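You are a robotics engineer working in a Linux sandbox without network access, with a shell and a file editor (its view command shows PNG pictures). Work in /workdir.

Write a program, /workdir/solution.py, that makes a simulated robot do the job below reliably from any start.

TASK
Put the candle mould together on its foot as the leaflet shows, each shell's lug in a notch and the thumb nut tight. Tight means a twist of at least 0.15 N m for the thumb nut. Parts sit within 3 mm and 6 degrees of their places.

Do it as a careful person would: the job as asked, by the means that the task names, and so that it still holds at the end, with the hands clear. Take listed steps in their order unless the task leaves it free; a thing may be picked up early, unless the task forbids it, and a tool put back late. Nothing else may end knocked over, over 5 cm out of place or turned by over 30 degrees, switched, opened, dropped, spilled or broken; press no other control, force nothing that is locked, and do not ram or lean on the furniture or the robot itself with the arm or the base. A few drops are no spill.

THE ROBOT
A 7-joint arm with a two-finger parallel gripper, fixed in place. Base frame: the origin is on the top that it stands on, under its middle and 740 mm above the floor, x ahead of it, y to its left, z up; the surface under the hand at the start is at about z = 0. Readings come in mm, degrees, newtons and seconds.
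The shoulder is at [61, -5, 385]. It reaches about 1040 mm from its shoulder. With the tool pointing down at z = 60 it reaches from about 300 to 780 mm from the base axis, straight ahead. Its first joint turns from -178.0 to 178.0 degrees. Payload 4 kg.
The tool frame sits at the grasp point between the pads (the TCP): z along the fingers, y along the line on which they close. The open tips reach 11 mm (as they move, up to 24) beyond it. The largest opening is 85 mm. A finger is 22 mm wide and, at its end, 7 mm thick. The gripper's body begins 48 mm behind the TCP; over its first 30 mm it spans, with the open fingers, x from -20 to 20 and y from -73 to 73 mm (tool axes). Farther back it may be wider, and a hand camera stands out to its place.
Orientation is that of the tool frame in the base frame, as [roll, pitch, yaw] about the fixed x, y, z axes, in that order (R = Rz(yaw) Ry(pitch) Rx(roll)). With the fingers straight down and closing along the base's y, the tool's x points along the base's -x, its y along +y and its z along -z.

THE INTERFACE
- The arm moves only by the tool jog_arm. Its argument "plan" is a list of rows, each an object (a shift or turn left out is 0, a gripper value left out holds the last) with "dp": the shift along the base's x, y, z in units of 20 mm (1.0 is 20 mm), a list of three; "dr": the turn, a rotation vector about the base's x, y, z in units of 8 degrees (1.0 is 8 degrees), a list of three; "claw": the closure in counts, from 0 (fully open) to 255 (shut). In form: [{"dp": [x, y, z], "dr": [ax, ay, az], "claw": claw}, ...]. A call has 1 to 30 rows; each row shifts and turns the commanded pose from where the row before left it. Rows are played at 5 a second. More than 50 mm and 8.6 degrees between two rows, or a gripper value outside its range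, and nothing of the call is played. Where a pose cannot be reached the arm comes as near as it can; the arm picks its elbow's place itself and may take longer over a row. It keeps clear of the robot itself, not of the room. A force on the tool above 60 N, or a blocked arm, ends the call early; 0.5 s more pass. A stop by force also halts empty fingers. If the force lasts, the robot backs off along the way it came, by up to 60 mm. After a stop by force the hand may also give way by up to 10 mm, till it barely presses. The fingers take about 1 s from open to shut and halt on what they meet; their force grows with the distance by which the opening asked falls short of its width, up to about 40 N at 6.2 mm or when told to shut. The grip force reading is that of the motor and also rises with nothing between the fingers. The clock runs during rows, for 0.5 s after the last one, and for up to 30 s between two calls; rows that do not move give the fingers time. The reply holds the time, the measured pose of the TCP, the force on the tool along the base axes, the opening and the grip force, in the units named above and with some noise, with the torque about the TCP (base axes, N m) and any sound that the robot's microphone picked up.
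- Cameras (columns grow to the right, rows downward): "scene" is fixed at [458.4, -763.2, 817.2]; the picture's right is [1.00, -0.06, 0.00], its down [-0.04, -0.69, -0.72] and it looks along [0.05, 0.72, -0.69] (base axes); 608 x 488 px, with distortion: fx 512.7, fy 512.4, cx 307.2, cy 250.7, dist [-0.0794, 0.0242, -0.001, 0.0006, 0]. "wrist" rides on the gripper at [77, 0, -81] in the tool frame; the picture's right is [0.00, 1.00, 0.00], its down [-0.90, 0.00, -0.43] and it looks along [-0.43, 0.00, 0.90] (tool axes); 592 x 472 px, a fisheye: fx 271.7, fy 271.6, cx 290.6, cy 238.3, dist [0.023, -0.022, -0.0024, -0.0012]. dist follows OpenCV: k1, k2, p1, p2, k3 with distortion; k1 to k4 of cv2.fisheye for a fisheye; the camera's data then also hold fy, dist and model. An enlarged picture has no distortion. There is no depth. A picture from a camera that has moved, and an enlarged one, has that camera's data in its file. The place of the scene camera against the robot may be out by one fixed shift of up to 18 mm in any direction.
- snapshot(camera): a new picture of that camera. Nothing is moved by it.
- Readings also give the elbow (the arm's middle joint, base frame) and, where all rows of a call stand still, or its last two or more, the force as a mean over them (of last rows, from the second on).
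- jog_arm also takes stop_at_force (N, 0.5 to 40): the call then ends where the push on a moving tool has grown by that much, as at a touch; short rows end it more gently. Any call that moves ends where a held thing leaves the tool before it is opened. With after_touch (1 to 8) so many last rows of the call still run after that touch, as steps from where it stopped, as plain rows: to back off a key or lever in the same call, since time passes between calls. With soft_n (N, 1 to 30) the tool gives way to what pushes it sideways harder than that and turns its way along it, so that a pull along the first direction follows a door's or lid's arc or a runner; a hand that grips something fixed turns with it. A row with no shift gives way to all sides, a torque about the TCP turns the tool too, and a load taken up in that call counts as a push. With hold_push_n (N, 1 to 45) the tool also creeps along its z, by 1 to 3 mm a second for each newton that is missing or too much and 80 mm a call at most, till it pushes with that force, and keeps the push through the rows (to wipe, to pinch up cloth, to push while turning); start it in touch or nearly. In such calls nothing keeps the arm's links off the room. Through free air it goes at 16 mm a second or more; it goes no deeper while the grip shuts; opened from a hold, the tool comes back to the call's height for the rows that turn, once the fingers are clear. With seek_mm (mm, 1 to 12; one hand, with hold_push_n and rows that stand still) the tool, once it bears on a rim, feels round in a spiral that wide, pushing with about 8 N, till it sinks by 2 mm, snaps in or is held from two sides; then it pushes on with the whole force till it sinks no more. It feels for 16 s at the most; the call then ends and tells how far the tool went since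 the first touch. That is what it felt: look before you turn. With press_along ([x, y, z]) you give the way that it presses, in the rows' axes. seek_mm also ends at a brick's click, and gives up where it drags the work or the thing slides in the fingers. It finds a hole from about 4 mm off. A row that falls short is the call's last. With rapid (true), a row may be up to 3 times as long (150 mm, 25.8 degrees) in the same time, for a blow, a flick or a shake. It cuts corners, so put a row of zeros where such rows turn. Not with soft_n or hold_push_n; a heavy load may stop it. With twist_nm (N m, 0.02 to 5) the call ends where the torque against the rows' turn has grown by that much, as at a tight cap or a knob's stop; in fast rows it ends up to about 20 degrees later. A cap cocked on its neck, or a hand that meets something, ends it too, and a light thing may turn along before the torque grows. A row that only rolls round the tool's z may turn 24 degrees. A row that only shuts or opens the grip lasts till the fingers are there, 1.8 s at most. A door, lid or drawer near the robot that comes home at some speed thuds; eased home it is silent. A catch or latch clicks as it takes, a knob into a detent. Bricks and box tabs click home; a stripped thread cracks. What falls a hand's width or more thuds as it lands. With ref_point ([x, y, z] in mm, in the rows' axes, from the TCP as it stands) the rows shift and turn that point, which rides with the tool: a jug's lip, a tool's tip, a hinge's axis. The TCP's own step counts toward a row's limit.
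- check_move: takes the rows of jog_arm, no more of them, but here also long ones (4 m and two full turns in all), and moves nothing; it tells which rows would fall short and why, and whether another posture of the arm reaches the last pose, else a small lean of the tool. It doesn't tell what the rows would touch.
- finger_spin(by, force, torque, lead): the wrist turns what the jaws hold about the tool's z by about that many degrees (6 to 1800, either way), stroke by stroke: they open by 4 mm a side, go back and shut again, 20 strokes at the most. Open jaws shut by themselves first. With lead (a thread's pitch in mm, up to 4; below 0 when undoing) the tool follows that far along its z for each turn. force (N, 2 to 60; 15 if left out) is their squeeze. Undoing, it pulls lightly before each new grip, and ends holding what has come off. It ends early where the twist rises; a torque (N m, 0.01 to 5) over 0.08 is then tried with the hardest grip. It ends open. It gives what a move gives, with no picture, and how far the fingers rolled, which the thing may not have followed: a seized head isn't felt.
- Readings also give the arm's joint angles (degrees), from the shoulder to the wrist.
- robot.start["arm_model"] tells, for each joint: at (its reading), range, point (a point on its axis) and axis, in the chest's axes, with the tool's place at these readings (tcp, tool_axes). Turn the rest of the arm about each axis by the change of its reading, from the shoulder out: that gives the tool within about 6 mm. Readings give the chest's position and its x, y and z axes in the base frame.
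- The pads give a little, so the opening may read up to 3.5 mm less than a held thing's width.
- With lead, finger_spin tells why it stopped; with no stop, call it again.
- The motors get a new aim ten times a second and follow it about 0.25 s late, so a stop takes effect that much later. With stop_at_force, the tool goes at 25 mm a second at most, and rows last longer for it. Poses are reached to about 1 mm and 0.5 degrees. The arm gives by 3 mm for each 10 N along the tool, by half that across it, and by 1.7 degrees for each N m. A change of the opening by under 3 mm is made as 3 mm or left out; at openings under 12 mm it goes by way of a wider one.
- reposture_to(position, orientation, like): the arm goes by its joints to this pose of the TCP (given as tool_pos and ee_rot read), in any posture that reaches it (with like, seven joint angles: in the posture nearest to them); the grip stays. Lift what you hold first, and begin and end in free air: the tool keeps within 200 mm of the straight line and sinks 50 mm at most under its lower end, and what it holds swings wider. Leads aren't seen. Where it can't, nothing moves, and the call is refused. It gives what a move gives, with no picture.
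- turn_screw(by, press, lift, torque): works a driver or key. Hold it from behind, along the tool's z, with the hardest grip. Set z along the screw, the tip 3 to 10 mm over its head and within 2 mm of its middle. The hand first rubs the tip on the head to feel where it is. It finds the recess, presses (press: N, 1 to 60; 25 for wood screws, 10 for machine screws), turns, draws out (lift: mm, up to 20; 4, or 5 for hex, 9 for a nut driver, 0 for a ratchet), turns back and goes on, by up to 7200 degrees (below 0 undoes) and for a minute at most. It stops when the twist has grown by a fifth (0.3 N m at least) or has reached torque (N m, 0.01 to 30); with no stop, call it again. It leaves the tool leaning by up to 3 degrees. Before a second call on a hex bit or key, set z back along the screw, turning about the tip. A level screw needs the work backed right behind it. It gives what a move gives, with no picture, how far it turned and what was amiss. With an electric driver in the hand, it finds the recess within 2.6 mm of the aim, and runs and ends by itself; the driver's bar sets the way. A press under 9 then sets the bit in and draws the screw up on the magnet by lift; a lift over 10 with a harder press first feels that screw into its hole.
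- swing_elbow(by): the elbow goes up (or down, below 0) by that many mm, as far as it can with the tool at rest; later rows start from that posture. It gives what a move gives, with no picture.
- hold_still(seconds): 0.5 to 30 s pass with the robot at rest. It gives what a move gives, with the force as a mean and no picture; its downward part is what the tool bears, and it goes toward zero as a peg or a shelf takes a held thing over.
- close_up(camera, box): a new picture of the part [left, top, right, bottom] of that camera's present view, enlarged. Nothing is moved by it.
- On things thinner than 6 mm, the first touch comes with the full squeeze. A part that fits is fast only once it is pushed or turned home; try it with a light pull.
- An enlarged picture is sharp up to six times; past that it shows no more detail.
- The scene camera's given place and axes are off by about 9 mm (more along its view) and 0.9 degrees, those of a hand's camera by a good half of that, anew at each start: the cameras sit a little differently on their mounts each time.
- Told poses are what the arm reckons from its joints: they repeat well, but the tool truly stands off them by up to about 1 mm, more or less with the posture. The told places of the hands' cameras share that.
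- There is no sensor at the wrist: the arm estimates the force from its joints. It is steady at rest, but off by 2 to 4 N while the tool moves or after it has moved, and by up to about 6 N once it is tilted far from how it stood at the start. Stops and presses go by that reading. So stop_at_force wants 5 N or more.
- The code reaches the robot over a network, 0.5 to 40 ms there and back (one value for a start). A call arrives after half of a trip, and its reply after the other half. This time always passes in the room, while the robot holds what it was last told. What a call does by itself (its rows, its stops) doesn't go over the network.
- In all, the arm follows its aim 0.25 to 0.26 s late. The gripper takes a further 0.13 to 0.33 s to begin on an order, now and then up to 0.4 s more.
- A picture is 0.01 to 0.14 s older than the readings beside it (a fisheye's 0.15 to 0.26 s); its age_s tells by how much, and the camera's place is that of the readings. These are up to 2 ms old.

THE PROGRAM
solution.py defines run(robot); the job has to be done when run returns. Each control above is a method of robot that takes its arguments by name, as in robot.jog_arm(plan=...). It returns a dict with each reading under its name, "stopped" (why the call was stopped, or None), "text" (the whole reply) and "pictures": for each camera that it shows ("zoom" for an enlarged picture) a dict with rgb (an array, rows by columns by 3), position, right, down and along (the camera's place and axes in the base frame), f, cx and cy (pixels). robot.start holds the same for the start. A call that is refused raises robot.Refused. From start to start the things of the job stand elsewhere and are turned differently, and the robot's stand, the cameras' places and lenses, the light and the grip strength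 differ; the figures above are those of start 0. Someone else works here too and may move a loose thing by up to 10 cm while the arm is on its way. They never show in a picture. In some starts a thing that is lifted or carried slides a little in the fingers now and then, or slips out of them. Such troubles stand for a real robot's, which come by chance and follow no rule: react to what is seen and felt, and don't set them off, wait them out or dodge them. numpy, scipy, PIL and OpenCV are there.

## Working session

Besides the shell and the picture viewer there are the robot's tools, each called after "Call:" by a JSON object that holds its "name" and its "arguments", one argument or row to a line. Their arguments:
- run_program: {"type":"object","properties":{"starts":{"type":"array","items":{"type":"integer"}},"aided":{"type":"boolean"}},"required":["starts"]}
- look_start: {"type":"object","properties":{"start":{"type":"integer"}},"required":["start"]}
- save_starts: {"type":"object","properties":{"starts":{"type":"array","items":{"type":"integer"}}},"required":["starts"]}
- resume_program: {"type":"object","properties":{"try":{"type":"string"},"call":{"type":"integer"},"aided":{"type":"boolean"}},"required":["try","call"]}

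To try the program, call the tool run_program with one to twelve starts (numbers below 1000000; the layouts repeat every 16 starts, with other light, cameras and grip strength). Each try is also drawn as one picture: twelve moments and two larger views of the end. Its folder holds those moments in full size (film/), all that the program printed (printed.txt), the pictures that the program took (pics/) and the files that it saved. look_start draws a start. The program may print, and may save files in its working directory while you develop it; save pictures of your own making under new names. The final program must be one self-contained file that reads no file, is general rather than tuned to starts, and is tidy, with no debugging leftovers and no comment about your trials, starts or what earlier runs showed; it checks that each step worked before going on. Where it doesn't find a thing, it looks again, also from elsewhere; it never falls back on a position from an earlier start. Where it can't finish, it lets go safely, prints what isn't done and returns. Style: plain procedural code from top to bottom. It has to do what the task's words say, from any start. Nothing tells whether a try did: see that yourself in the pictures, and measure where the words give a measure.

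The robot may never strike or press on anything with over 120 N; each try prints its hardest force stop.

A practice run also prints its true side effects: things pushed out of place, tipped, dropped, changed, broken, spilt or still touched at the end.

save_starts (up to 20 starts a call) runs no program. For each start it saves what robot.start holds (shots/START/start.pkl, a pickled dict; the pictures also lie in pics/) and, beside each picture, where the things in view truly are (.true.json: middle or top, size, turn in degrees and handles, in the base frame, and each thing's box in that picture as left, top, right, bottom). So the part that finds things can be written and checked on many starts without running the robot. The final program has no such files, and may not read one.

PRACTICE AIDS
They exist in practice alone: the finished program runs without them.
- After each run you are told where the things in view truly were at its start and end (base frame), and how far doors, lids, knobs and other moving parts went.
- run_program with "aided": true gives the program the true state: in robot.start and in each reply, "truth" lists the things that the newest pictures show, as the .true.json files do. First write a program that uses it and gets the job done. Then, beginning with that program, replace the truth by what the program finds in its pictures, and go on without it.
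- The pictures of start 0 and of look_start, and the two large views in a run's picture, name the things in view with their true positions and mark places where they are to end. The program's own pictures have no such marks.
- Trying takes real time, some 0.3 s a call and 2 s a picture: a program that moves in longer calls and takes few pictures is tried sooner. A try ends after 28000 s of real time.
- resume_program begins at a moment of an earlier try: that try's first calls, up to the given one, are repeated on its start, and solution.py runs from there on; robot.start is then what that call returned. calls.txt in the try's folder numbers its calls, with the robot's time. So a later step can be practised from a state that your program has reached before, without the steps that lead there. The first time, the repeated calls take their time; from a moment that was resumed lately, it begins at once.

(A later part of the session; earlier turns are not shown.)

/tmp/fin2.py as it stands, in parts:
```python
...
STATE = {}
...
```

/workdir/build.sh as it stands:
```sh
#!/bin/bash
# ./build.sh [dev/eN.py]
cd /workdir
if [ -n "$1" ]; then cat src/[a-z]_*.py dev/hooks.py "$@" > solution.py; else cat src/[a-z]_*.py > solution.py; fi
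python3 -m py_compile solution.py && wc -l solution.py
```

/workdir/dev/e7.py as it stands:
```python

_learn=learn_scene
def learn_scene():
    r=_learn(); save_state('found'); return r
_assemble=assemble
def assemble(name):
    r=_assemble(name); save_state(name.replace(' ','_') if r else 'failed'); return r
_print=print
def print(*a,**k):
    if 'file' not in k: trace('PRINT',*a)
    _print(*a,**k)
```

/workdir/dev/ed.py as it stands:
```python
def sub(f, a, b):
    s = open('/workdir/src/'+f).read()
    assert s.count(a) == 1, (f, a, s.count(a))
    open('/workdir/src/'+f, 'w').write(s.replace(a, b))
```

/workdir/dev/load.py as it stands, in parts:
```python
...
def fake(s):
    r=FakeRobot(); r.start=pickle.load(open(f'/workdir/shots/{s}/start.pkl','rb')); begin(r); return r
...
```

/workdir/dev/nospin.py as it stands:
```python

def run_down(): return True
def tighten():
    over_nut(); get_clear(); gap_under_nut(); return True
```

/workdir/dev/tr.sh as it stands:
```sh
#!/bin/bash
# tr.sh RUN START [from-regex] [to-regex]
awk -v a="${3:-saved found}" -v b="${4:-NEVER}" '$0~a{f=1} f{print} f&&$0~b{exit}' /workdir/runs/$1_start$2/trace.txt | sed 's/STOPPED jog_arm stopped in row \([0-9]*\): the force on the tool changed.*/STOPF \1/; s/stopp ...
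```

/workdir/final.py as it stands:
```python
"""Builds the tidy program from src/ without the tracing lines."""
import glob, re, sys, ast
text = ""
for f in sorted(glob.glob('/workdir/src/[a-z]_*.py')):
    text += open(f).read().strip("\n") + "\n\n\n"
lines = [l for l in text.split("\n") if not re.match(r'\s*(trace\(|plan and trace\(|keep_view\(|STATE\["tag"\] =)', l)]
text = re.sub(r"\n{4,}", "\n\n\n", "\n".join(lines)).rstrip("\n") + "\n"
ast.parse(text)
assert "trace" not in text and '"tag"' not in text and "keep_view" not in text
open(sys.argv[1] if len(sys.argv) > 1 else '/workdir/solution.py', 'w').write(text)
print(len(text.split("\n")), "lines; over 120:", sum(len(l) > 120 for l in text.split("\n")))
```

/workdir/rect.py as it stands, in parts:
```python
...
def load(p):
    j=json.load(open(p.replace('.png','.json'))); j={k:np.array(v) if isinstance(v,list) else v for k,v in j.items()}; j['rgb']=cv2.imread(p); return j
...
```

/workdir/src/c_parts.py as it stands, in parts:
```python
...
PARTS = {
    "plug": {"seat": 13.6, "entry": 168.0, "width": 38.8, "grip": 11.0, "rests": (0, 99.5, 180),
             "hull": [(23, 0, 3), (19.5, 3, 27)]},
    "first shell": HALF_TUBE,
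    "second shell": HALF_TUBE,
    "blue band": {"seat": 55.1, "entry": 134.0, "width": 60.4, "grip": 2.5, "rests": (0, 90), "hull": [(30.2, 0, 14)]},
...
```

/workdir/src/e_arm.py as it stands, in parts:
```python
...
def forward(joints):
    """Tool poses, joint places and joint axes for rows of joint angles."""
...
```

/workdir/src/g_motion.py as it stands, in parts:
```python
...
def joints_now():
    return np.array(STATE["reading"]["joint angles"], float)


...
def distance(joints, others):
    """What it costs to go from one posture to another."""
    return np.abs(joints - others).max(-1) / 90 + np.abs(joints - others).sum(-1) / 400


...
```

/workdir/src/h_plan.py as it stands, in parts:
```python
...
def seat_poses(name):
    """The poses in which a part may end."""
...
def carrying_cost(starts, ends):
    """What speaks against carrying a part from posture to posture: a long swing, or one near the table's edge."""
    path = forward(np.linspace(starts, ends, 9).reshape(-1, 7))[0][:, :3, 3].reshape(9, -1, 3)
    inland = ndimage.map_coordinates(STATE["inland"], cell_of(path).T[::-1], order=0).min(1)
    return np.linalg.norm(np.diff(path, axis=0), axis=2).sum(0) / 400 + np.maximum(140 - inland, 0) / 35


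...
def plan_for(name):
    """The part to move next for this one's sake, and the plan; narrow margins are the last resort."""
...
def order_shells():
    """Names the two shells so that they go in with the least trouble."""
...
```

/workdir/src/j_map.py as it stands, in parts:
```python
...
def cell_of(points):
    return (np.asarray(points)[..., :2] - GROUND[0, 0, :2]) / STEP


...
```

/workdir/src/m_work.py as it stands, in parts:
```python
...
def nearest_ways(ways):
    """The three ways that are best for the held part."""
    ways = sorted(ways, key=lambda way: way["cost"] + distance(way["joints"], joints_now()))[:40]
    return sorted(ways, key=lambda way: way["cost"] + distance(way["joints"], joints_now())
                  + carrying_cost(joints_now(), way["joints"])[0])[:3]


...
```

```bash
cd /workdir; cat > /tmp/ed2.py <<'EOF'
exec(open('dev/ed.py').read())
sub('m_work.py','''    """The three ways that are best for the held part."""
    ways = sorted(ways, key=lambda way: way["cost"] + distance(way["joints"], joints_now()))[:40]
    return sorted(ways, key=lambda way: way["cost"] + distance(way["joints"], joints_now())
                  + carrying_cost(joints_now(), way["joints"])[0])[:3]
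''','''    """The three ways that are best for the held part from where the arm stands."""
    if not ways:
        return []
    ends = np.array([way["joints"] for way in ways])
    cost = distance(joints_now(), ends) + carrying_cost(joints_now(), ends) + [way["cost"] for way in ways]
    return [ways[k] for k in np.argsort(cost)[:3]]
''')
sub('h_plan.py','''    path = forward(np.linspace(starts, ends, 9).reshape(-1, 7))''','''    path = forward(np.linspace(starts, ends, 9).reshape(-1, 7))''')
import glob,pickle,numpy as np
from scipy import ndimage
for f in glob.glob('/workdir/runs/*/state_*.pkl'):
    try: S=pickle.load(open(f,'rb'))
    except Exception as e: print(f,e); continue
    if S.get('top') is not None:
        S['inland']=4.0*ndimage.distance_transform_edt(np.pad(S['top'],1))[1:-1,1:-1]; pickle.dump(S,open(f,'wb'))
EOF
python3 /tmp/ed2.py
cat > dev/p3.py <<'EOF'
exec(open('/workdir/dev/load.py').read())
import glob
for s in map(int,sys.argv[1:]):
    fake(s%16); d=sorted(glob.glob('/workdir/runs/*_start%d/state_found.pkl'%s))
    STATE.update(pickle.load(open(d[-1],'rb'))); STATE['barred']=[]; out=[]; t0=time.time()
    for n in PARTS:
        if n not in STATE['places']: out.append('MISSING'); STATE['places'][n]=seat_poses(n)[0]; STATE['fitted'].append(n); continue
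        if n=='first shell': order_shells()
        for k in range(5):
            m,p=plan_for(n); STATE['cramped']=False
            if p:
                a,b=p['pick']['joints'],p['drop']['joints']; P=forward(np.linspace(a,b,30))[0][:,:3,3]
                e=ndimage.map_coordinates(STATE['inland'],cell_of(P).T[::-1],order=1)
                out.append('%s%s t%d c%.0f e%d/%d L%d'%(m[:3],'' if p['rest'] is None else '*',p['grasp']['tilt'],p['cost'],e.min(),min(e[0],e[-1]),np.linalg.norm(np.diff(P,axis=0),axis=1).sum()))
                STATE['reading']=dict(STATE['reading'],**{'joint angles':b.tolist()})
                assert nearest_ways([p['drop']]*5)
            else: out.append(n[:3]+' NONE')
            STATE['places'][m]=p['drop']['part'] if p else seat_poses(n)[0]
            if not p or p['rest'] is None: break
        STATE['fitted'].append(n)
    print(s,' | '.join(out),'%.0fs'%(time.time()-t0),flush=True)
EOF
(python3 dev/p3.py 115 121 125 126 160 162 163 164 > /tmp/a.txt 2>&1 &  python3 dev/p3.py 166 167 168 171 172 173 175 > /tmp/b.txt 2>&1; wait); cat /tmp/a.txt /tmp/b.txt
```

```text
115 plu t45 c7 e238/238 L284 | fir t15 c3 e242/248 L253 | sec t0 c7 e253/253 L296 | blu t45 c8 e241/252 L402 | yel t30 c7 e257/262 L299 | col t30 c6 e200/200 L551 | wic t64 c11 e315/315 L230 | thu* t30 c7 e146/146 L284 | thu t0 c7 e115/115 L558 16s
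121 plu t45 c8 e306/306 L313 | fir t45 c6 e280/295 L461 | sec t-35 c9 e265/265 L248 | blu t45 c8 e295/295 L145 | yel t45 c7 e285/295 L299 | col t45 c6 e287/287 L366 | wic t30 c8 e207/207 L408 | thu* t30 c5 e218/218 L304 | thu t0 c10 e181/181 L335 16s
125 plu t45 c8 e295/295 L271 | fir t15 c6 e255/255 L268 | sec t-15 c6 e298/298 L227 | blu t45 c9 e184/184 L502 | yel t58 c6 e300/313 L162 | col t30 c5 e282/293 L405 | wic t-35 c10 e342/348 L358 | thu t0 c8 e366/381 L238 16s
126 plu t45 c7 e312/312 L201 | fir t15 c4 e309/309 L227 | sec t0 c11 e240/240 L546 | blu t45 c9 e285/285 L463 | yel t45 c5 e285/285 L277 | col t45 c6 e285/285 L438 | wic t30 c11 e252/252 L353 | thu t0 c10 e323/323 L308 13s
160 plu t45 c9 e246/246 L163 | fir t-35 c7 e352/352 L263 | sec t15 c5 e248/248 L320 | blu t45 c8 e228/254 L451 | yel t30 c4 e367/367 L244 | col t30 c4 e312/312 L323 | wic t0 c8 e346/346 L295 | thu t0 c6 e271/271 L346 12s
162 plu t45 c9 e290/290 L296 | fir t30 c5 e234/234 L329 | sec t15 c4 e385/385 L137 | blu t45 c9 e179/179 L546 | yel t45 c5 e296/301 L238 | col t-15 c8 e309/318 L400 | wic t-25 c9 e192/192 L544 | thu* t15 c4 e195/195 L121 | thu t0 c7 e178/178 L401 14s
163 plu t45 c7 e239/239 L285 | fir t15 c3 e243/249 L253 | sec t0 c7 e253/253 L295 | blu t45 c8 e242/253 L401 | yel t30 c7 e258/263 L298 | col t30 c6 e201/201 L549 | wic t64 c11 e314/314 L230 | thu* t30 c7 e175/175 L251 | thu t0 c5 e149/149 L451 16s
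164 plu t45 c7 e290/290 L229 | fir t15 c5 e272/272 L315 | sec t0 c3 e269/269 L301 | blu t45 c10 e276/285 L361 | yel t30 c6 e205/218 L538 | col t15 c7 e221/221 L545 | wic t15 c7 e224/224 L620 | thu t0 c3 e271/271 L244 13s
166 plu t45 c8 e350/350 L135 | fir t15 c7 e253/253 L329 | sec t45 c8 e197/298 L574 | blu t58 c7 e173/173 L425 | yel t45 c6 e282/283 L251 | col t45 c6 e281/281 L397 | wic t45 c7 e303/303 L265 | thu* t30 c6 e218/218 L215 | thu t0 c9 e181/181 L323 18s
167 plu t45 c11 e287/287 L242 | fir t-35 c9 e285/285 L247 | sec t-15 c4 e304/320 L294 | blu t45 c10 e188/188 L544 | yel t58 c14 e235/237 L305 | col t45 c6 e234/244 L507 | wic t45 c13 e244/244 L324 | thu t0 c14 e273/273 L336 12s
168 plu t45 c8 e246/252 L178 | fir t0 c4 e298/298 L196 | sec* t25 c8 e145/145 L389 | sec t0 c5 e170/170 L287 | blu t45 c8 e269/269 L350 | yel t30 c5 e306/306 L253 | col t30 c5 e252/252 L454 | wic t30 c8 e273/273 L317 | thu* t30 c3 e143/143 L320 | thu t0 c5 e181/181 L203 12s
171 plu t45 c8 e313/313 L217 | fir t-15 c8 e196/196 L625 | sec* t-125 c7 e166/166 L329 | sec* t64 c7 e282/309 L422 | sec t30 c9 e257/257 L261 | blu t45 c7 e297/313 L345 | yel t30 c6 e322/323 L244 | col t58 c6 e274/274 L448 | wic t-35 c15 e296/300 L244 | thu t0 c8 e298/332 L471 16s
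172 plu t45 c7 e325/325 L220 | fir t15 c3 e323/323 L146 | sec t0 c6 e266/266 L209 | blu t45 c10 e217/225 L297 | yel t30 c6 e278/278 L274 | col t15 c7 e209/209 L528 | wic t-35 c11 e328/332 L279 | thu t0 c5 e328/328 L241 13s
173 plu t45 c8 e301/301 L262 | fir t-15 c7 e244/249 L369 | sec t-15 c5 e289/295 L220 | blu t45 c8 e184/184 L464 | yel t30 c6 e263/271 L188 | col t30 c5 e260/271 L375 | wic t-35 c10 e294/296 L369 | thu t0 c6 e344/363 L239 16s
175 sec* t-25 c6 e154/154 L238 | plu t45 c10 e250/250 L514 | fir t15 c5 e331/336 L225 | sec t15 c5 e139/145 L556 | blu t45 c7 e301/301 L300 | yel t30 c6 e289/289 L268 | col t30 c6 e245/245 L288 | wic t0 c6 e314/314 L201 | thu t0 c6 e259/269 L574 20s
```

```bash
cd /workdir; ./build.sh dev/e7.py dev/nospin.py; python3 final.py /tmp/final.py; python3 dev/lint.py /tmp/final.py
```

```text
2424 solution.py
2337 lines; over 120: 0
unused globals []
```

Call:
{"name": "run_program", "arguments": {
  "starts": [176,177,178,179,181,182,183,185,186,188,190,191]
}}

```text
start 176: the program ran to its end; ended at 792 s after 484 calls; force stops 0; side effects: none; picture: runs/032_start176/film.png
truly, at the start (base frame, mm): mould foot middle [378.0, 9.0, 81.0], turned 61.0 degrees; seal plug middle [368.0, 202.0, 14.0], turned -144.0 degrees; mould shell middle [229.0, 328.0, 55.0], turned 169.0 degrees; mould shell middle [169.0, 101.0, 60.0], turned -162.0 degrees; wide blue band middle [759.0, -311.0, 7.0], turned -65.0 degrees; narrow yellow band middle [626.0, -166.0, 12.0], turned -45.0 degrees; pouring collar middle [626.0, -307.0, 16.0], turned -45.0 degrees; wick bar middle [555.0, -237.0, 10.0], turned -45.0 degrees; thumb nut middle [324.0, 247.0, 8.0], turned 138.0 degrees; candle mould leaflet middle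 [638.0, 137.0, 133.0], turned -46.0 degrees; shell tray middle [225.0, 156.0, 7.0], turned -44.0 degrees
truly, at the end (base frame, mm): mould foot middle [378.0, 9.0, 81.0], turned 61.0 degrees; mould shell middle [385.0, 22.0, 72.0], turned 61.0 degrees; mould shell middle [371.0, -4.0, 72.0], turned -119.0 degrees; wide blue band middle [378.0, 10.0, 63.0], turned -108.0 degrees; narrow yellow band middle [378.0, 10.0, 99.0], turned -32.0 degrees; pouring collar middle [378.0, 10.0, 131.0], turned 27.0 degrees; wick bar middle [378.0, 10.0, 146.0], turned 61.0 degrees; thumb nut middle [378.0, 9.0, 162.0], turned 5.0 degrees; mould parts tray middle [626.0, -237.0, 5.0], turned -45.0 degrees; candle mould leaflet middle [638.0, 137.0, 133.0], turned -46.0 degrees; shell tray middle [225.0, 156.0, 7.0], turned -44.0 degrees
The yellow band is not where it was seen.
The mould is together and its nut is tight.

start 177: the program ran to its end; ended at 736 s after 469 calls; force stops 0; side effects: none; picture: runs/032_start177/film.png
truly, at the start (base frame, mm): mould foot middle [350.0, -71.0, 81.0], turned 124.0 degrees; seal plug middle [478.0, 171.0, 19.0], turned -79.0 degrees; mould shell middle [407.0, 105.0, 60.0], turned 28.0 degrees; mould shell middle [703.0, 175.0, 55.0], turned 35.0 degrees; wide blue band middle [152.0, -308.0, 12.0], turned -135.0 degrees; narrow yellow band middle [223.0, -237.0, 12.0], turned -135.0 degrees; pouring collar middle [81.0, -237.0, 16.0], turned -135.0 degrees; wick bar middle [69.0, -363.0, 5.0], turned -161.0 degrees; thumb nut middle [623.0, 61.0, 8.0], turned 178.0 degrees; shell tray middle [489.0, 134.0, 7.0], turned -129.0 degrees; candle mould leaflet middle [551.0, -224.0, 133.0], turned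 -134.0 degrees
truly, at the end (base frame, mm): mould foot middle [350.0, -71.0, 81.0], turned 124.0 degrees; mould shell middle [358.0, -84.0, 72.0], turned -57.0 degrees; mould shell middle [342.0, -58.0, 72.0], turned 123.0 degrees; wide blue band middle [350.0, -71.0, 63.0], turned -56.0 degrees; narrow yellow band middle [350.0, -72.0, 99.0], turned -164.0 degrees; pouring collar middle [350.0, -72.0, 131.0], turned -124.0 degrees; wick bar middle [349.0, -71.0, 146.0], turned -57.0 degrees; thumb nut middle [350.0, -71.0, 162.0], turned 156.0 degrees; shell tray middle [489.0, 134.0, 7.0], turned -129.0 degrees; candle mould leaflet middle [551.0, -224.0, 133.0], turned -134.0 degrees; mould parts tray middle [152.0, -237.0, 5.0], turned -135.0 degrees
The plug is not where it was seen.
The mould is together and its nut is tight.

start 178: the program ran to its end; ended at 1379 s after 860 calls; force stops 0; side effects: none; picture: runs/032_start178/film.png
truly, at the start (base frame, mm): mould foot middle [327.0, 29.0, 81.0], turned 133.0 degrees; seal plug middle [585.0, 232.0, 19.0], turned -95.0 degrees; mould shell middle [457.0, 52.0, 55.0], turned -41.0 degrees; mould shell middle [697.0, 210.0, 55.0], turned 59.0 degrees; wide blue band middle [57.0, -351.0, 7.0], turned -42.0 degrees; narrow yellow band middle [318.0, -216.0, 7.0], turned 101.0 degrees; pouring collar middle [163.0, -322.0, 16.0], turned -91.0 degrees; wick bar middle [-2.0, -292.0, 5.0], turned 24.0 degrees; thumb nut middle [578.0, 317.0, 8.0], turned 120.0 degrees; candle mould leaflet middle [615.0, -163.0, 133.0], turned -134.0 degrees
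truly, at the end (base frame, mm): mould foot middle [327.0, 29.0, 81.0], turned 133.0 degrees; seal plug middle [327.0, 29.0, 28.0], turned -86.0 degrees; mould shell middle [457.0, 52.0, 55.0], turned -41.0 degrees; mould shell middle [697.0, 210.0, 55.0], turned 59.0 degrees; wide blue band middle [57.0, -351.0, 7.0], turned -42.0 degrees; narrow yellow band middle [318.0, -216.0, 7.0], turned 101.0 degrees; pouring collar middle [163.0, -322.0, 16.0], turned -91.0 degrees; wick bar middle [-2.0, -292.0, 5.0], turned 24.0 degrees; thumb nut middle [578.0, 317.0, 8.0], turned 120.0 degrees; shell tray middle [548.0, 159.0, 7.0], turned -135.0 degrees; candle mould leaflet middle [615.0, -163.0, 133.0], turned -134.0 degrees; mould parts tray middle [152.0, -237.0, 5.0], turned -135.0 degrees
Not done: the plug is not fitted.
Not done: the first shell is not fitted.
Not done: the second shell is not fitted.
Not done: the blue band is not fitted.
Not done: the yellow band is not fitted.
Not done: the collar is not fitted.
Not done: the wick bar is not fitted.
Not done: the thumb nut is not fitted.
Not done: the thumb nut is not known to be tight.

start 179: the program ran to its end; ended at 521 s after 327 calls; force stops 0; side effects: none; picture: runs/032_start179/film.png
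truly, at the start (base frame, mm): mould foot middle [322.0, 211.0, 81.0], turned 153.0 degrees; seal plug middle [230.0, 407.0, 19.0], turned 167.0 degrees; mould shell middle [143.0, 323.0, 55.0], turned -35.0 degrees; mould shell middle [403.0, 469.0, 55.0], turned 128.0 degrees; wide blue band middle [322.0, -159.0, 12.0], turned -92.0 degrees; narrow yellow band middle [326.0, -59.0, 12.0], turned -92.0 degrees; pouring collar middle [226.0, -247.0, 11.0], turned -164.0 degrees; wick bar middle [226.0, -55.0, 10.0], turned -92.0 degrees; thumb nut middle [345.0, 550.0, 9.0], turned -100.0 degrees; shell tray middle [289.0, 433.0, 7.0], turned -88.0 degrees
truly, at the end (base frame, mm): mould foot middle [322.0, 211.0, 81.0], turned 153.0 degrees; seal plug middle [323.0, 211.0, 28.0], turned 170.0 degrees; mould shell middle [336.0, 205.0, 72.0], turned -26.0 degrees; mould shell middle [309.0, 218.0, 72.0], turned 154.0 degrees; wide blue band middle [322.0, -159.0, 12.0], turned -92.0 degrees; narrow yellow band middle [326.0, -59.0, 12.0], turned -92.0 degrees; pouring collar middle [226.0, -247.0, 11.0], turned -164.0 degrees; wick bar middle [226.0, -55.0, 10.0], turned -92.0 degrees; thumb nut middle [345.0, 550.0, 9.0], turned -100.0 degrees; shell tray middle [289.0, 433.0, 7.0], turned -88.0 degrees; candle mould leaflet middle [536.0, 136.0, 133.0], turned -90.0 degrees; mould parts tray middle [274.0, -107.0, 5.0], turned -92.0 degrees
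The plug is not where it was seen.
Not done: the blue band is not fitted.
Not done: the yellow band is not fitted.
Not done: the collar is not fitted.
Not done: the wick bar is not fitted.
Not done: the thumb nut is not fitted.
Not done: the thumb nut is not known to be tight.

start 181: the program ran to its end; ended at 764 s after 460 calls; force stops 0; side effects: none; picture: runs/032_start181/film.png
truly, at the start (base frame, mm): mould foot middle [288.0, -84.0, 81.0], turned -142.0 degrees; seal plug middle [442.0, 194.0, 19.0], turned -135.0 degrees; mould shell middle [566.0, 193.0, 55.0], turned 61.0 degrees; mould shell middle [466.0, 127.0, 60.0], turned 116.0 degrees; wide blue band middle [41.0, -345.0, 12.0], turned -130.0 degrees; narrow yellow band middle [235.0, -255.0, 7.0], turned 140.0 degrees; pouring collar middle [11.0, -439.0, 11.0], turned -11.0 degrees; thumb nut middle [321.0, 47.0, 8.0], turned -175.0 degrees; shell tray middle [442.0, 124.0, 7.0], turned -135.0 degrees; pink daisy t-shirt middle [643.0, 295.0, 32.0], its own corners (two of the hem, then the upper outer ends) [[590.0, 236.0, 1.0], [635.0, 293.0, 1.0], [747.0, 260.0, 1.0], [550.0, 311.0, 1.0]], the middle of its top edge [718.0, 339.0, 5.0], 21% lying open; candle mould leaflet middle [412.0, -293.0, 133.0], turned -137.0 degrees
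truly, at the end (base frame, mm): mould foot middle [288.0, -84.0, 81.0], turned -142.0 degrees; mould shell middle [277.0, -94.0, 72.0], turned -141.0 degrees; mould shell middle [300.0, -74.0, 72.0], turned 40.0 degrees; wide blue band middle [288.0, -84.0, 63.0], turned -62.0 degrees; narrow yellow band middle [288.0, -85.0, 99.0], turned -152.0 degrees; pouring collar middle [288.0, -85.0, 131.0], turned -48.0 degrees; wick bar middle [288.0, -84.0, 146.0], turned 38.0 degrees; thumb nut middle [288.0, -84.0, 162.0], turned 146.0 degrees; candle mould leaflet middle [412.0, -293.0, 133.0], turned -137.0 degrees; shell tray middle [442.0, 124.0, 7.0], turned -135.0 degrees; mould parts tray middle [30.0, -275.0, 5.0], turned -130.0 degrees
The mould is together and its nut is tight.

start 182: the program ran to its end; ended at 785 s after 483 calls; force stops 0; side effects: none; picture: runs/032_start182/film.png
truly, at the start (base frame, mm): mould foot middle [328.0, -95.0, 81.0], turned -117.0 degrees; seal plug middle [378.0, 76.0, 14.0], turned 122.0 degrees; mould shell middle [688.0, 139.0, 55.0], turned 23.0 degrees; mould shell middle [583.0, 13.0, 55.0], turned -171.0 degrees; wide blue band middle [8.0, -365.0, 7.0], turned -46.0 degrees; narrow yellow band middle [187.0, -281.0, 12.0], turned -135.0 degrees; pouring collar middle [45.0, -280.0, 16.0], turned -135.0 degrees; wick bar middle [116.0, -210.0, 10.0], turned -135.0 degrees; thumb nut middle [549.0, 262.0, 8.0], turned -177.0 degrees; shell tray middle [513.0, 124.0, 7.0], turned -135.0 degrees; pink daisy t-shirt middle [713.0, 295.0, 32.0], its own corners (two of the hem, then the upper outer ends) [[661.0, 236.0, 1.0], [705.0, 293.0, 1.0], [818.0, 260.0, 1.0], [620.0, 311.0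, 1.0]], the middle of its top edge [788.0, 339.0, 5.0], 21% lying open
truly, at the end (base frame, mm): mould foot middle [328.0, -95.0, 81.0], turned -117.0 degrees; mould shell middle [335.0, -81.0, 72.0], turned 64.0 degrees; mould shell middle [322.0, -108.0, 72.0], turned -116.0 degrees; wide blue band middle [328.0, -95.0, 63.0], turned -15.0 degrees; narrow yellow band middle [328.0, -95.0, 99.0], turned -177.0 degrees; pouring collar middle [329.0, -95.0, 131.0], turned -162.0 degrees; wick bar middle [329.0, -94.0, 146.0], turned 63.0 degrees; thumb nut middle [328.0, -95.0, 162.0], turned 126.0 degrees; candle mould leaflet middle [493.0, -265.0, 133.0], turned -132.0 degrees; shell tray middle [513.0, 124.0, 7.0], turned -135.0 degrees
The mould is together and its nut is tight.

start 183: the program ran to its end; ended at 828 s after 550 calls; force stops 0; side effects: none; picture: runs/032_start183/film.png
truly, at the start (base frame, mm): mould foot middle [280.0, 188.0, 81.0], turned 35.0 degrees; seal plug middle [359.0, 411.0, 14.0], turned -17.0 degrees; mould shell middle [254.0, 402.0, 60.0], turned 74.0 degrees; mould shell middle [90.0, 270.0, 55.0], turned 177.0 degrees; wide blue band middle [254.0, -297.0, 7.0], turned -88.0 degrees; narrow yellow band middle [355.0, -58.0, 7.0], turned -77.0 degrees; pouring collar middle [175.0, -210.0, 16.0], turned -90.0 degrees; wick bar middle [175.0, -110.0, 10.0], turned -90.0 degrees; thumb nut middle [161.0, 487.0, 13.0], turned -135.0 degrees; candle mould leaflet middle [495.0, 120.0, 133.0], turned -90.0 degrees; shell tray middle [225.0, 400.0, 7.0], turned -90.0 degrees
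truly, at the end (base frame, mm): mould foot middle [280.0, 188.0, 81.0], turned 35.0 degrees; mould shell middle [292.0, 197.0, 72.0], turned 36.0 degrees; mould shell middle [268.0, 179.0, 72.0], turned -143.0 degrees; wide blue band middle [281.0, 188.0, 63.0], turned -52.0 degrees; narrow yellow band middle [280.0, 189.0, 99.0], turned 19.0 degrees; pouring collar middle [280.0, 188.0, 131.0], turned -64.0 degrees; wick bar middle [281.0, 188.0, 146.0], turned 36.0 degrees; thumb nut middle [280.0, 188.0, 162.0], turned 141.0 degrees; candle mould leaflet middle [495.0, 120.0, 133.0], turned -90.0 degrees; shell tray middle [225.0, 400.0, 7.0], turned -90.0 degrees; mould parts tray middle [204.0, -166.0, 5.0], turned -84.0 degrees
The collar is not where it was seen.
The wick bar is not where it was seen.
The mould is together and its nut is tight.

start 185: the program ran to its end; ended at 809 s after 502 calls; force stops 0; side effects: none; picture: runs/032_start185/film.png
truly, at the start (base frame, mm): mould foot middle [366.0, -87.0, 81.0], turned -117.0 degrees; seal plug middle [635.0, 65.0, 14.0], turned -177.0 degrees; mould shell middle [506.0, 185.0, 60.0], turned -112.0 degrees; mould shell middle [320.0, 114.0, 55.0], turned 57.0 degrees; wide blue band middle [259.0, -223.0, 7.0], turned 33.0 degrees; narrow yellow band middle [134.0, -351.0, 12.0], turned 126.0 degrees; pouring collar middle [46.0, -272.0, 16.0], turned -135.0 degrees; wick bar middle [36.0, -393.0, 5.0], turned -88.0 degrees; thumb nut middle [635.0, 201.0, 8.0], turned -61.0 degrees; candle mould leaflet middle [508.0, -237.0, 133.0], turned -141.0 degrees
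truly, at the end (base frame, mm): mould foot middle [366.0, -87.0, 81.0], turned -117.0 degrees; mould shell middle [359.0, -100.0, 72.0], turned -117.0 degrees; mould shell middle [372.0, -73.0, 72.0], turned 64.0 degrees; wide blue band middle [367.0, -87.0, 63.0], turned 66.0 degrees; narrow yellow band middle [366.0, -87.0, 99.0], turned 129.0 degrees; pouring collar middle [366.0, -88.0, 131.0], turned -162.0 degrees; wick bar middle [365.0, -86.0, 146.0], turned 65.0 degrees; thumb nut middle [366.0, -87.0, 162.0], turned -73.0 degrees; candle mould leaflet middle [508.0, -237.0, 133.0], turned -141.0 degrees; shell tray middle [513.0, 124.0, 7.0], turned -135.0 degrees; pink daisy t-shirt middle [713.0, 295.0, 32.0], its own corners (two of the hem, then the upper outer ends) [[661.0, 236.0, 1.0], [705.0, 293.0, 1.0], [818.0, 260.0, 1.0], [620.0, 311.0, 1.0]], the middle of its top edge [788.0, 339.0, 5.0], 21% lying open
The mould is together and its nut is tight.

start 186: the program ran to its end; ended at 744 s after 472 calls; force stops 0; side effects: none; picture: runs/032_start186/film.png
truly, at the start (base frame, mm): mould foot middle [324.0, -77.0, 81.0], turned -167.0 degrees; seal plug middle [580.0, 132.0, 19.0], turned -69.0 degrees; mould shell middle [554.0, -17.0, 55.0], turned -40.0 degrees; mould shell middle [502.0, 28.0, 55.0], turned -20.0 degrees; wide blue band middle [21.0, -388.0, 7.0], turned 143.0 degrees; narrow yellow band middle [187.0, -272.0, 12.0], turned -135.0 degrees; pouring collar middle [105.0, -449.0, 11.0], turned 20.0 degrees; wick bar middle [-25.0, -337.0, 5.0], turned 46.0 degrees; thumb nut middle [512.0, 182.0, 13.0], turned -2.0 degrees; candle mould leaflet middle [442.0, -304.0, 133.0], turned -126.0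 degrees
truly, at the end (base frame, mm): mould foot middle [324.0, -77.0, 81.0], turned -167.0 degrees; mould shell middle [309.0, -81.0, 72.0], turned -166.0 degrees; mould shell middle [338.0, -74.0, 72.0], turned 14.0 degrees; wide blue band middle [324.0, -77.0, 63.0], turned -160.0 degrees; narrow yellow band middle [324.0, -78.0, 99.0], turned -167.0 degrees; pouring collar middle [324.0, -78.0, 131.0], turned 47.0 degrees; wick bar middle [325.0, -77.0, 146.0], turned -167.0 degrees; thumb nut middle [324.0, -77.0, 162.0], turned -63.0 degrees; candle mould leaflet middle [442.0, -304.0, 133.0], turned -126.0 degrees; mould parts tray middle [117.0, -272.0, 5.0], turned -135.0 degrees; shell tray middle [556.0, 149.0, 7.0], turned -136.0 degrees
The plug is not where it was seen.
The mould is together and its nut is tight.

start 188: the program ran to its end; ended at 712 s after 448 calls; force stops 0; side effects: none; picture: runs/032_start188/film.png
truly, at the start (base frame, mm): mould foot middle [388.0, -42.0, 81.0], turned 48.0 degrees; seal plug middle [621.0, 69.0, 14.0], turned -71.0 degrees; mould shell middle [394.0, 115.0, 55.0], turned 17.0 degrees; mould shell middle [558.0, -14.0, 55.0], turned 79.0 degrees; wide blue band middle [255.0, -322.0, 7.0], turned -100.0 degrees; narrow yellow band middle [223.0, -237.0, 12.0], turned -135.0 degrees; pouring collar middle [19.0, -315.0, 11.0], turned 45.0 degrees; wick bar middle [152.0, -166.0, 10.0], turned -135.0 degrees; thumb nut middle [449.0, 75.0, 8.0], turned -32.0 degrees; candle mould leaflet middle [556.0, -235.0, 133.0], turned -135.0 degrees; mould parts tray middle [152.0, -237.0, 5.0], turned -135.0 degrees
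truly, at the end (base frame, mm): mould foot middle [388.0, -42.0, 81.0], turned 48.0 degrees; mould shell middle [398.0, -31.0, 72.0], turned 48.0 degrees; mould shell middle [378.0, -53.0, 72.0], turned -131.0 degrees; wide blue band middle [388.0, -42.0, 63.0], turned -98.0 degrees; narrow yellow band middle [388.0, -42.0, 99.0], turned -131.0 degrees; pouring collar middle [388.0, -42.0, 131.0], turned 107.0 degrees; wick bar middle [388.0, -43.0, 146.0], turned -132.0 degrees; thumb nut middle [388.0, -42.0, 162.0], turned -57.0 degrees; candle mould leaflet middle [556.0, -235.0, 133.0], turned -135.0 degrees; mould parts tray middle [152.0, -237.0, 5.0], turned -135.0 degrees
The mould is together and its nut is tight.

start 190: the program ran to its end; ended at 1156 s after 451 calls; force stops 0; side effects: none; picture: runs/032_start190/film.png
truly, at the start (base frame, mm): mould foot middle [334.0, -38.0, 81.0], turned 127.0 degrees; seal plug middle [482.0, 134.0, 19.0], turned 98.0 degrees; mould shell middle [709.0, 201.0, 55.0], turned 34.0 degrees; mould shell middle [358.0, 143.0, 55.0], turned 148.0 degrees; wide blue band middle [121.0, -321.0, 12.0], turned 135.0 degrees; narrow yellow band middle [336.0, -214.0, 7.0], turned -87.0 degrees; pouring collar middle [68.0, -254.0, 16.0], turned -129.0 degrees; wick bar middle [225.0, -349.0, 5.0], turned -168.0 degrees; thumb nut middle [588.0, 86.0, 13.0], turned 178.0 degrees; candle mould leaflet middle [560.0, -223.0, 133.0], turned -134.0 degrees; shell tray middle [549.0, 130.0, 7.0], turned -142.0 degrees
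truly, at the end (base frame, mm): mould foot middle [334.0, -38.0, 81.0], turned 127.0 degrees; seal plug middle [334.0, -39.0, 28.0], turned 73.0 degrees; mould shell middle [458.0, -55.0, 20.0], turned 97.0 degrees; mould shell middle [324.0, -27.0, 72.0], turned 127.0 degrees; wide blue band middle [121.0, -321.0, 12.0], turned 135.0 degrees; narrow yellow band middle [336.0, -214.0, 7.0], turned -87.0 degrees; pouring collar middle [68.0, -254.0, 16.0], turned -129.0 degrees; wick bar middle [225.0, -349.0, 5.0], turned -168.0 degrees; thumb nut middle [588.0, 86.0, 13.0], turned 178.0 degrees; candle mould leaflet middle [560.0, -223.0, 133.0], turned -134.0 degrees; mould parts tray middle [139.0, -246.0, 5.0], turned -129.0 degrees
The second shell has left the fingers.
The second shell has left the fingers.
Not done: the second shell is not fitted.
Not done: the blue band is not fitted.
Not done: the yellow band is not fitted.
Not done: the collar is not fitted.
Not done: the wick bar is not fitted.
Not done: the thumb nut is not fitted.
Not done: the thumb nut is not known to be tight.

start 191: the program ran to its end; ended at 821 s after 493 calls; force stops 0; side effects: none; picture: runs/032_start191/film.png
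truly, at the start (base frame, mm): mould foot middle [441.0, -114.0, 81.0], turned 34.0 degrees; seal plug middle [148.0, 174.0, 19.0], turned -21.0 degrees; mould shell middle [363.0, 110.0, 55.0], turned 58.0 degrees; mould shell middle [256.0, 165.0, 60.0], turned -88.0 degrees; wide blue band middle [697.0, -237.0, 12.0], turned -45.0 degrees; narrow yellow band middle [740.0, -164.0, 7.0], turned 139.0 degrees; pouring collar middle [735.0, -339.0, 11.0], turned -13.0 degrees; wick bar middle [555.0, -237.0, 10.0], turned -45.0 degrees; thumb nut middle [259.0, 310.0, 8.0], turned -118.0 degrees; candle mould leaflet middle [564.0, 187.0, 133.0], turned -38.0 degrees; shell tray middle [230.0, 159.0, 7.0], turned -45.0 degrees
truly, at the end (base frame, mm): mould foot middle [441.0, -114.0, 81.0], turned 34.0 degrees; mould shell middle [454.0, -105.0, 72.0], turned 35.0 degrees; mould shell middle [429.0, -122.0, 72.0], turned -145.0 degrees; wide blue band middle [441.0, -114.0, 63.0], turned -11.0 degrees; narrow yellow band middle [442.0, -114.0, 99.0], turned -172.0 degrees; pouring collar middle [441.0, -114.0, 131.0], turned 51.0 degrees; wick bar middle [442.0, -114.0, 146.0], turned 34.0 degrees; thumb nut middle [441.0, -114.0, 162.0], turned 96.0 degrees; mould parts tray middle [626.0, -237.0, 5.0], turned -45.0 degrees; candle mould leaflet middle [564.0, 187.0, 133.0], turned -38.0 degrees
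The mould is together and its nut is tight.
```

```bash
cd /workdir; echo 178; W=200 dev/tr.sh 032 178 | grep -v "  peg\|    push" | head -80
```

```text
178
[196 c100] saved found
[196 c100] plan plug None 7.8 45 38.8 False [-4.48 56.85 0.0 89.25 122.07 -56.23 -42.04] [-36.48 43.01 0.0 99.97 151.53 -75.96 -23.93]
[216 c107] part plug [0.92] 0.93 [1.11 0.09 -2.85] [586.47 230.87 4.72] -89.97
[218 c109] part plug [0.72] 0.9 [-0.01 0.38 -1.32] [586.46 231.26 3.4] -89.94
[222 c111]   feel [0.06 -0.07 1.15] [1.5 2.2 1.7]
[224 c112] gripped 34.0 32.3 [0.4 0.1 5.2]
[227 c115] in hand plug 0.9 [0.68 0.43 0.36] [0.37 0.11 -0.47] w 33.5 32.9
[232 c120] foot [0.52] [-0.01 -1.17 -3.59] 132.88 tip [327.9 28.25 158.94]
[235 c122] in hand plug 0.82 [0.01 -0.05 -0.01] [0.13 -0.23 0.03] w 33.5 33.0
[236 c123]   feel [0.45 0.34 0.25] [1.3 2.2 1.9]
[237 c124]   feel [-0.43 -0.94 0.15] [1.7 2.4 3.2]
[244 c129]   feel [0.11 0.06 0.05] [0.1 1.5 3.1]
[249 c130]   feel [0.09 1.33 0.24] [-0.2 1.7 4.3]
[252 c131]   feel [0.35 0.46 0.64] [3.0 4.9 3.5]
[279 c152] STOPF 9
[280 c153] STOPF 4
[280 c153]   feel [-0.42 -0.03 6.44] [0.9 2.8 3.1] SF
[302 c172] STOPPED jog_arm stopped in row 6: the held thing left the tool
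[302 c172] pressed 1.94
[318 c180] CHECK plug 0.79 [0.26 0.58 4.0] lean 0.54 yaw 0.0
[322 c184] CHECK plug 0.69 [0.15 0.55 4.67] lean 0.72 yaw -0.01
[322 c185] plan plug 0 9.56 45 38.8 True [-31.32 35.01 0.0 120.34 145.99 -63.43 -19.58] [-2.41 48.73 0.0 120.26 130.36 -51.57 -11.89]
[343 c194] part plug [0.78] 0.78 [-0.02 -1.36 -1.03] [327.9 25.64 14.18] -77.34
[346 c196] part plug [0.52] 0.65 [-0.01 0.02 -0.21] [327.9 25.66 13.97] -77.57
[350 c198]   feel [0.14 0.08 -0.06] [-0.8 2.9 2.2]
[351 c199] gripped 38.5 32.4 [-0.3 2.9 2.3]
[361 c205]   feel [0.02 0.39 -0.01] [-0.6 0.2 6.2]
[380 c221] pressed 1.49
[395 c229] CHECK plug 0.8 [-0.09 0.64 4.15] lean 0.47 yaw -0.0
[400 c233] CHECK plug 0.72 [-0.44 0.79 4.85] lean 0.44 yaw -0.0
[400 c234] plan plug 0 9.52 45 38.8 True [-31.68 35.09 0.0 120.61 145.54 -63.33 -19.18] [-2.41 48.73 0.0 120.26 130.36 -51.57 -11.89]
[419 c243] part plug [0.36 0.78] 0.79 [-0.1 -1.76 -1.27] [327.94 25.87 14.13] -77.76
[422 c245] part plug [0.52] 0.66 [-0.01 0.02 -0.39] [327.92 25.9 13.74] -77.87
[426 c247]   feel [-0.2 0.21 -0.28] [2.0 1.9 0.9]
[427 c248] gripped 38.5 32.7 [2.3 1.7 0.6]
[437 c254]   feel [-0.79 -0.34 0.18] [0.9 2.1 8.6]
[456 c270] pressed 1.88
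[471 c278] CHECK plug 0.8 [-0.21 0.91 4.27] lean 0.47 yaw -0.0
[475 c282] CHECK plug 0.67 [-0.14 0.82 5.06] lean 1.04 yaw -0.01
[475 c283] plan plug 0 9.44 45 38.8 True [-31.37 34.64 0.0 120.83 145.63 -62.88 -19.91] [-2.41 48.73 0.0 120.26 130.36 -51.57 -11.89]
[496 c292] part plug [0.76] 0.77 [-0.09 -1.18 -1.15] [328.03 26.16 14.45] -78.32
[499 c294] part plug [0.55] 0.62 [-0.02 0.04 -0.21] [328.02 26.2 14.24] -78.74
[503 c296]   feel [-0.61 0.15 -0.59] [0.8 3.0 2.2]
[504 c297] gripped 38.5 32.7 [1.5 2.4 3.5]
[514 c303]   feel [-0.57 -0.07 0.27] [0.6 3.4 1.3]
[532 c318] pressed 1.57
[547 c326] CHECK plug 0.79 [0.08 0.52 3.93] lean 0.56 yaw -0.0
[551 c330] CHECK plug 0.73 [-0.48 0.79 4.79] lean 0.35 yaw -0.0
[551 c331] plan plug 0 9.53 45 38.8 True [-32.18 34.96 0.0 121.15 144.96 -62.95 -19.16] [-2.41 48.73 0.0 120.26 130.36 -51.57 -11.89]
[571 c339] part plug [0.36 0.78] 0.78 [-0.09 -1.38 -1.22] [327.95 26.27 14.12] -78.8
[574 c341] part plug [0.53] 0.66 [-0.01 0.02 -0.23] [327.94 26.29 13.89] -78.85
[578 c343]   feel [0.57 0.12 0.38] [1.0 2.1 2.6]
[580 c344] gripped 38.5 32.5 [-0.5 0.8 2.8]
[589 c350]   feel [-0.27 -0.88 0.88] [1.8 1.9 4.8]
[607 c365] STOPPED jog_arm stopped in row 8: the held thing left the tool
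[607 c365] pressed 2.08
[611 c367]   feel [0.43 0.32 0.68] [0.1 3.3 4.0]
[629 c382] pressed 2.18
[633 c384]   feel [0.33 0.42 0.58] [-1.2 4.2 3.9]
[652 c400] pressed 2.28
[668 c408] CHECK plug 0.8 [-0.41 0.95 4.22] lean 0.36 yaw -0.0
[672 c412] CHECK plug 0.66 [-0.5 0.96 5.25] lean 0.97 yaw -0.0
[672 c413] plan plug 0 9.41 45 38.8 True [-31.83 34.47 0.0 121.43 144.99 -62.43 -19.61] [-2.41 48.73 0.0 120.26 130.36 -51.57 -11.89]
[693 c422] part plug [0.36 0.73] 0.73 [-0.22 -1.58 -1.38] [327.99 26.13 14.42] -79.13
[697 c424] part plug [0.51] 0.62 [0.0 0.04 -0.22] [327.99 26.17 14.2] -79.3
[700 c426]   feel [-0.22 -0.57 -0.14] [-0.8 1.4 2.7]
[702 c427] gripped 38.5 32.9 [0.7 2.7 2.0]
[712 c433]   feel [0.4 0.01 0.07] [-0.2 1.8 5.1]
[730 c449] pressed 1.67
[746 c457] CHECK plug 0.81 [-0.22 0.66 3.64] lean 0.47 yaw 0.0
[750 c461] CHECK plug 0.64 [-0.37 0.61 4.97] lean 1.07 yaw -0.0
[750 c462] plan plug 0 9.45 45 38.8 True [-31.98 34.33 0.0 121.68 144.83 -62.21 -19.97] [-2.41 48.73 0.0 120.26 130.36 -51.57 -11.89]
[771 c470] part plug [0.75] 0.75 [-0.04 -1.3 -1.19] [327.84 26.2 14.33] -79.87
[774 c472] part plug [0.53] 0.66 [-0.01 0.03 -0.23] [327.83 26.24 14.1] -80.3
[778 c474]   feel [0.3 0.77 0.64] [0.5 1.3 3.3]
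[780 c475] gripped 38.5 32.7 [0.0 2.2 2.5]
[789 c481]   feel [-0.05 -0.38 0.56] [0.7 4.1 5.8]
[808 c497] pressed 1.76
[823 c505] CHECK plug 0.8 [-0.52 0.88 4.28] lean 0.29 yaw 0.0
[828 c509] CHECK plug 0.61 [-0.14 0.6 5.09] lean 1.33 yaw -0.01
```

```bash
cd /workdir; echo 179; W=200 dev/tr.sh 032 179 'saved first_shell' | grep -v "  peg\|    push" | head -70
```

```text
179
[403 c243] saved first_shell
[403 c243] plan second shell None 5.27 15 45.9 False [42.27 48.84 0.0 79.92 -19.21 51.93 98.19] [24.06 26.86 0.0 96.42 -12.72 66.86 135.28]
[424 c252] part second shell [0.8] 0.8 [0.05 0.58 2.0] [412.54 457.09 0.83] 128.04
[426 c254] part second shell [0.79] 0.8 [0.01 0.06 0.52] [412.55 457.16 1.35] 127.99
[429 c256]   feel [-0.85 -0.45 0.44] [2.1 -1.8 1.4]
[431 c257] gripped 46.0 33.9 [2.1 -1.7 1.9]
[434 c260] in hand second shell 0.76 [0.38 -0.37 -0.2] [-0.36 -0.28 0.26] w 46.0 33.6
[440 c265] foot [0.67] [-0.54 -0.35 0.28] 153.37 tip [322.38 211.77 164.93]
[442 c267] in hand second shell 0.73 [-0.02 0.05 0.03] [-0.06 -0.02 0.13] w 46.0 34.3
[448 c268]   feel [-0.09 -0.03 -1.11] [1.5 -1.2 0.3]
[448 c269] in hand second shell 0.74 [0.04 -0.01 -0.17] [0.02 -0.01 -0.02] w 46.0 33.6
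[449 c270]   feel [0.08 0.54 0.06] [1.4 -2.5 -0.5]
[455 c275]   feel [0.11 -0.42 -0.04] [1.7 -0.4 1.2]
[457 c276] STOPF 8
[460 c278] STOPF 4
[460 c278]   feel [0.62 0.05 14.56] [2.0 -1.0 1.9] SF
[474 c285] CHECK second shell 0.69 [0.26 0.13 -0.94] lean 0.15 yaw 0.17
[474 c285] saved second_shell
[474 c285] plan blue band None 8.49 45 60.4 False [-78.53 48.14 0.0 123.87 129.46 -49.72 -8.75] [-4.63 43.22 0.0 98.67 144.4 -73.3 -30.5]
[478 c287] STOPPED reposture_to it found no way there; nothing moved
[478 c288] STOPPED reposture_to it found no way there; nothing moved
[478 c288] plan blue band None 8.49 45 60.4 False [-78.53 48.14 0.0 123.87 129.46 -49.72 -8.75] [-4.63 43.22 0.0 98.67 144.4 -73.3 -30.5]
[482 c290] STOPPED reposture_to it found no way there; nothing moved
[482 c291] STOPPED reposture_to it found no way there; nothing moved
[482 c291] plan blue band None 8.49 45 60.4 False [-78.53 48.14 0.0 123.87 129.46 -49.72 -8.75] [-4.63 43.22 0.0 98.67 144.4 -73.3 -30.5]
[485 c293] STOPPED reposture_to it found no way there; nothing moved
[485 c294] STOPPED reposture_to it found no way there; nothing moved
[485 c294] plan blue band None 8.49 45 60.4 False [-78.53 48.14 0.0 123.87 129.46 -49.72 -8.75] [-4.63 43.22 0.0 98.67 144.4 -73.3 -30.5]
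[488 c296] STOPPED reposture_to it found no way there; nothing moved
[488 c297] STOPPED reposture_to it found no way there; nothing moved
[488 c297] plan blue band None 8.49 45 60.4 False [-78.53 48.14 0.0 123.87 129.46 -49.72 -8.75] [-4.63 43.22 0.0 98.67 144.4 -73.3 -30.5]
[492 c299] STOPPED reposture_to it found no way there; nothing moved
[492 c300] STOPPED reposture_to it found no way there; nothing moved
[492 c300] plan blue band None 8.49 45 60.4 False [-78.53 48.14 0.0 123.87 129.46 -49.72 -8.75] [-4.63 43.22 0.0 98.67 144.4 -73.3 -30.5]
[495 c302] STOPPED reposture_to it found no way there; nothing moved
[495 c303] STOPPED reposture_to it found no way there; nothing moved
[495 c303] plan blue band None 8.49 45 60.4 False [-78.53 48.14 0.0 123.87 129.46 -49.72 -8.75] [-4.63 43.22 0.0 98.67 144.4 -73.3 -30.5]
[498 c305] STOPPED reposture_to it found no way there; nothing moved
[498 c306] STOPPED reposture_to it found no way there; nothing moved
[498 c306] plan blue band None 8.49 45 60.4 False [-78.53 48.14 0.0 123.87 129.46 -49.72 -8.75] [-4.63 43.22 0.0 98.67 144.4 -73.3 -30.5]
[501 c308] STOPPED reposture_to it found no way there; nothing moved
[501 c309] STOPPED reposture_to it found no way there; nothing moved
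[501 c309] plan blue band None 8.49 45 60.4 False [-78.53 48.14 0.0 123.87 129.46 -49.72 -8.75] [-4.63 43.22 0.0 98.67 144.4 -73.3 -30.5]
[505 c311] STOPPED reposture_to it found no way there; nothing moved
[505 c312] STOPPED reposture_to it found no way there; nothing moved
[505 c312] plan blue band None 8.49 45 60.4 False [-78.53 48.14 0.0 123.87 129.46 -49.72 -8.75] [-4.63 43.22 0.0 98.67 144.4 -73.3 -30.5]
[508 c314] STOPPED reposture_to it found no way there; nothing moved
[508 c315] STOPPED reposture_to it found no way there; nothing moved
[508 c315] plan blue band None 8.49 45 60.4 False [-78.53 48.14 0.0 123.87 129.46 -49.72 -8.75] [-4.63 43.22 0.0 98.67 144.4 -73.3 -30.5]
[511 c317] STOPPED reposture_to it found no way there; nothing moved
[511 c318] STOPPED reposture_to it found no way there; nothing moved
[511 c318] plan blue band None 8.49 45 60.4 False [-78.53 48.14 0.0 123.87 129.46 -49.72 -8.75] [-4.63 43.22 0.0 98.67 144.4 -73.3 -30.5]
[514 c320] STOPPED reposture_to it found no way there; nothing moved
[514 c321] STOPPED reposture_to it found no way there; nothing moved
[514 c321] plan blue band None 8.49 45 60.4 False [-78.53 48.14 0.0 123.87 129.46 -49.72 -8.75] [-4.63 43.22 0.0 98.67 144.4 -73.3 -30.5]
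[517 c323] STOPPED reposture_to it found no way there; nothing moved
[517 c324] STOPPED reposture_to it found no way there; nothing moved
[517 c324] plan blue band None 8.49 45 60.4 False [-78.53 48.14 0.0 123.87 129.46 -49.72 -8.75] [-4.63 43.22 0.0 98.67 144.4 -73.3 -30.5]
[521 c326] STOPPED reposture_to it found no way there; nothing moved
[521 c327] STOPPED reposture_to it found no way there; nothing moved
[521 c327] saved failed
[521 c327] PRINT Not done: the blue band is not fitted.
[521 c327] PRINT Not done: the yellow band is not fitted.
[521 c327] PRINT Not done: the collar is not fitted.
[521 c327] PRINT Not done: the wick bar is not fitted.
[521 c327] PRINT Not done: the thumb nut is not fitted.
[521 c327] PRINT Not done: the thumb nut is not known to be tight.
```

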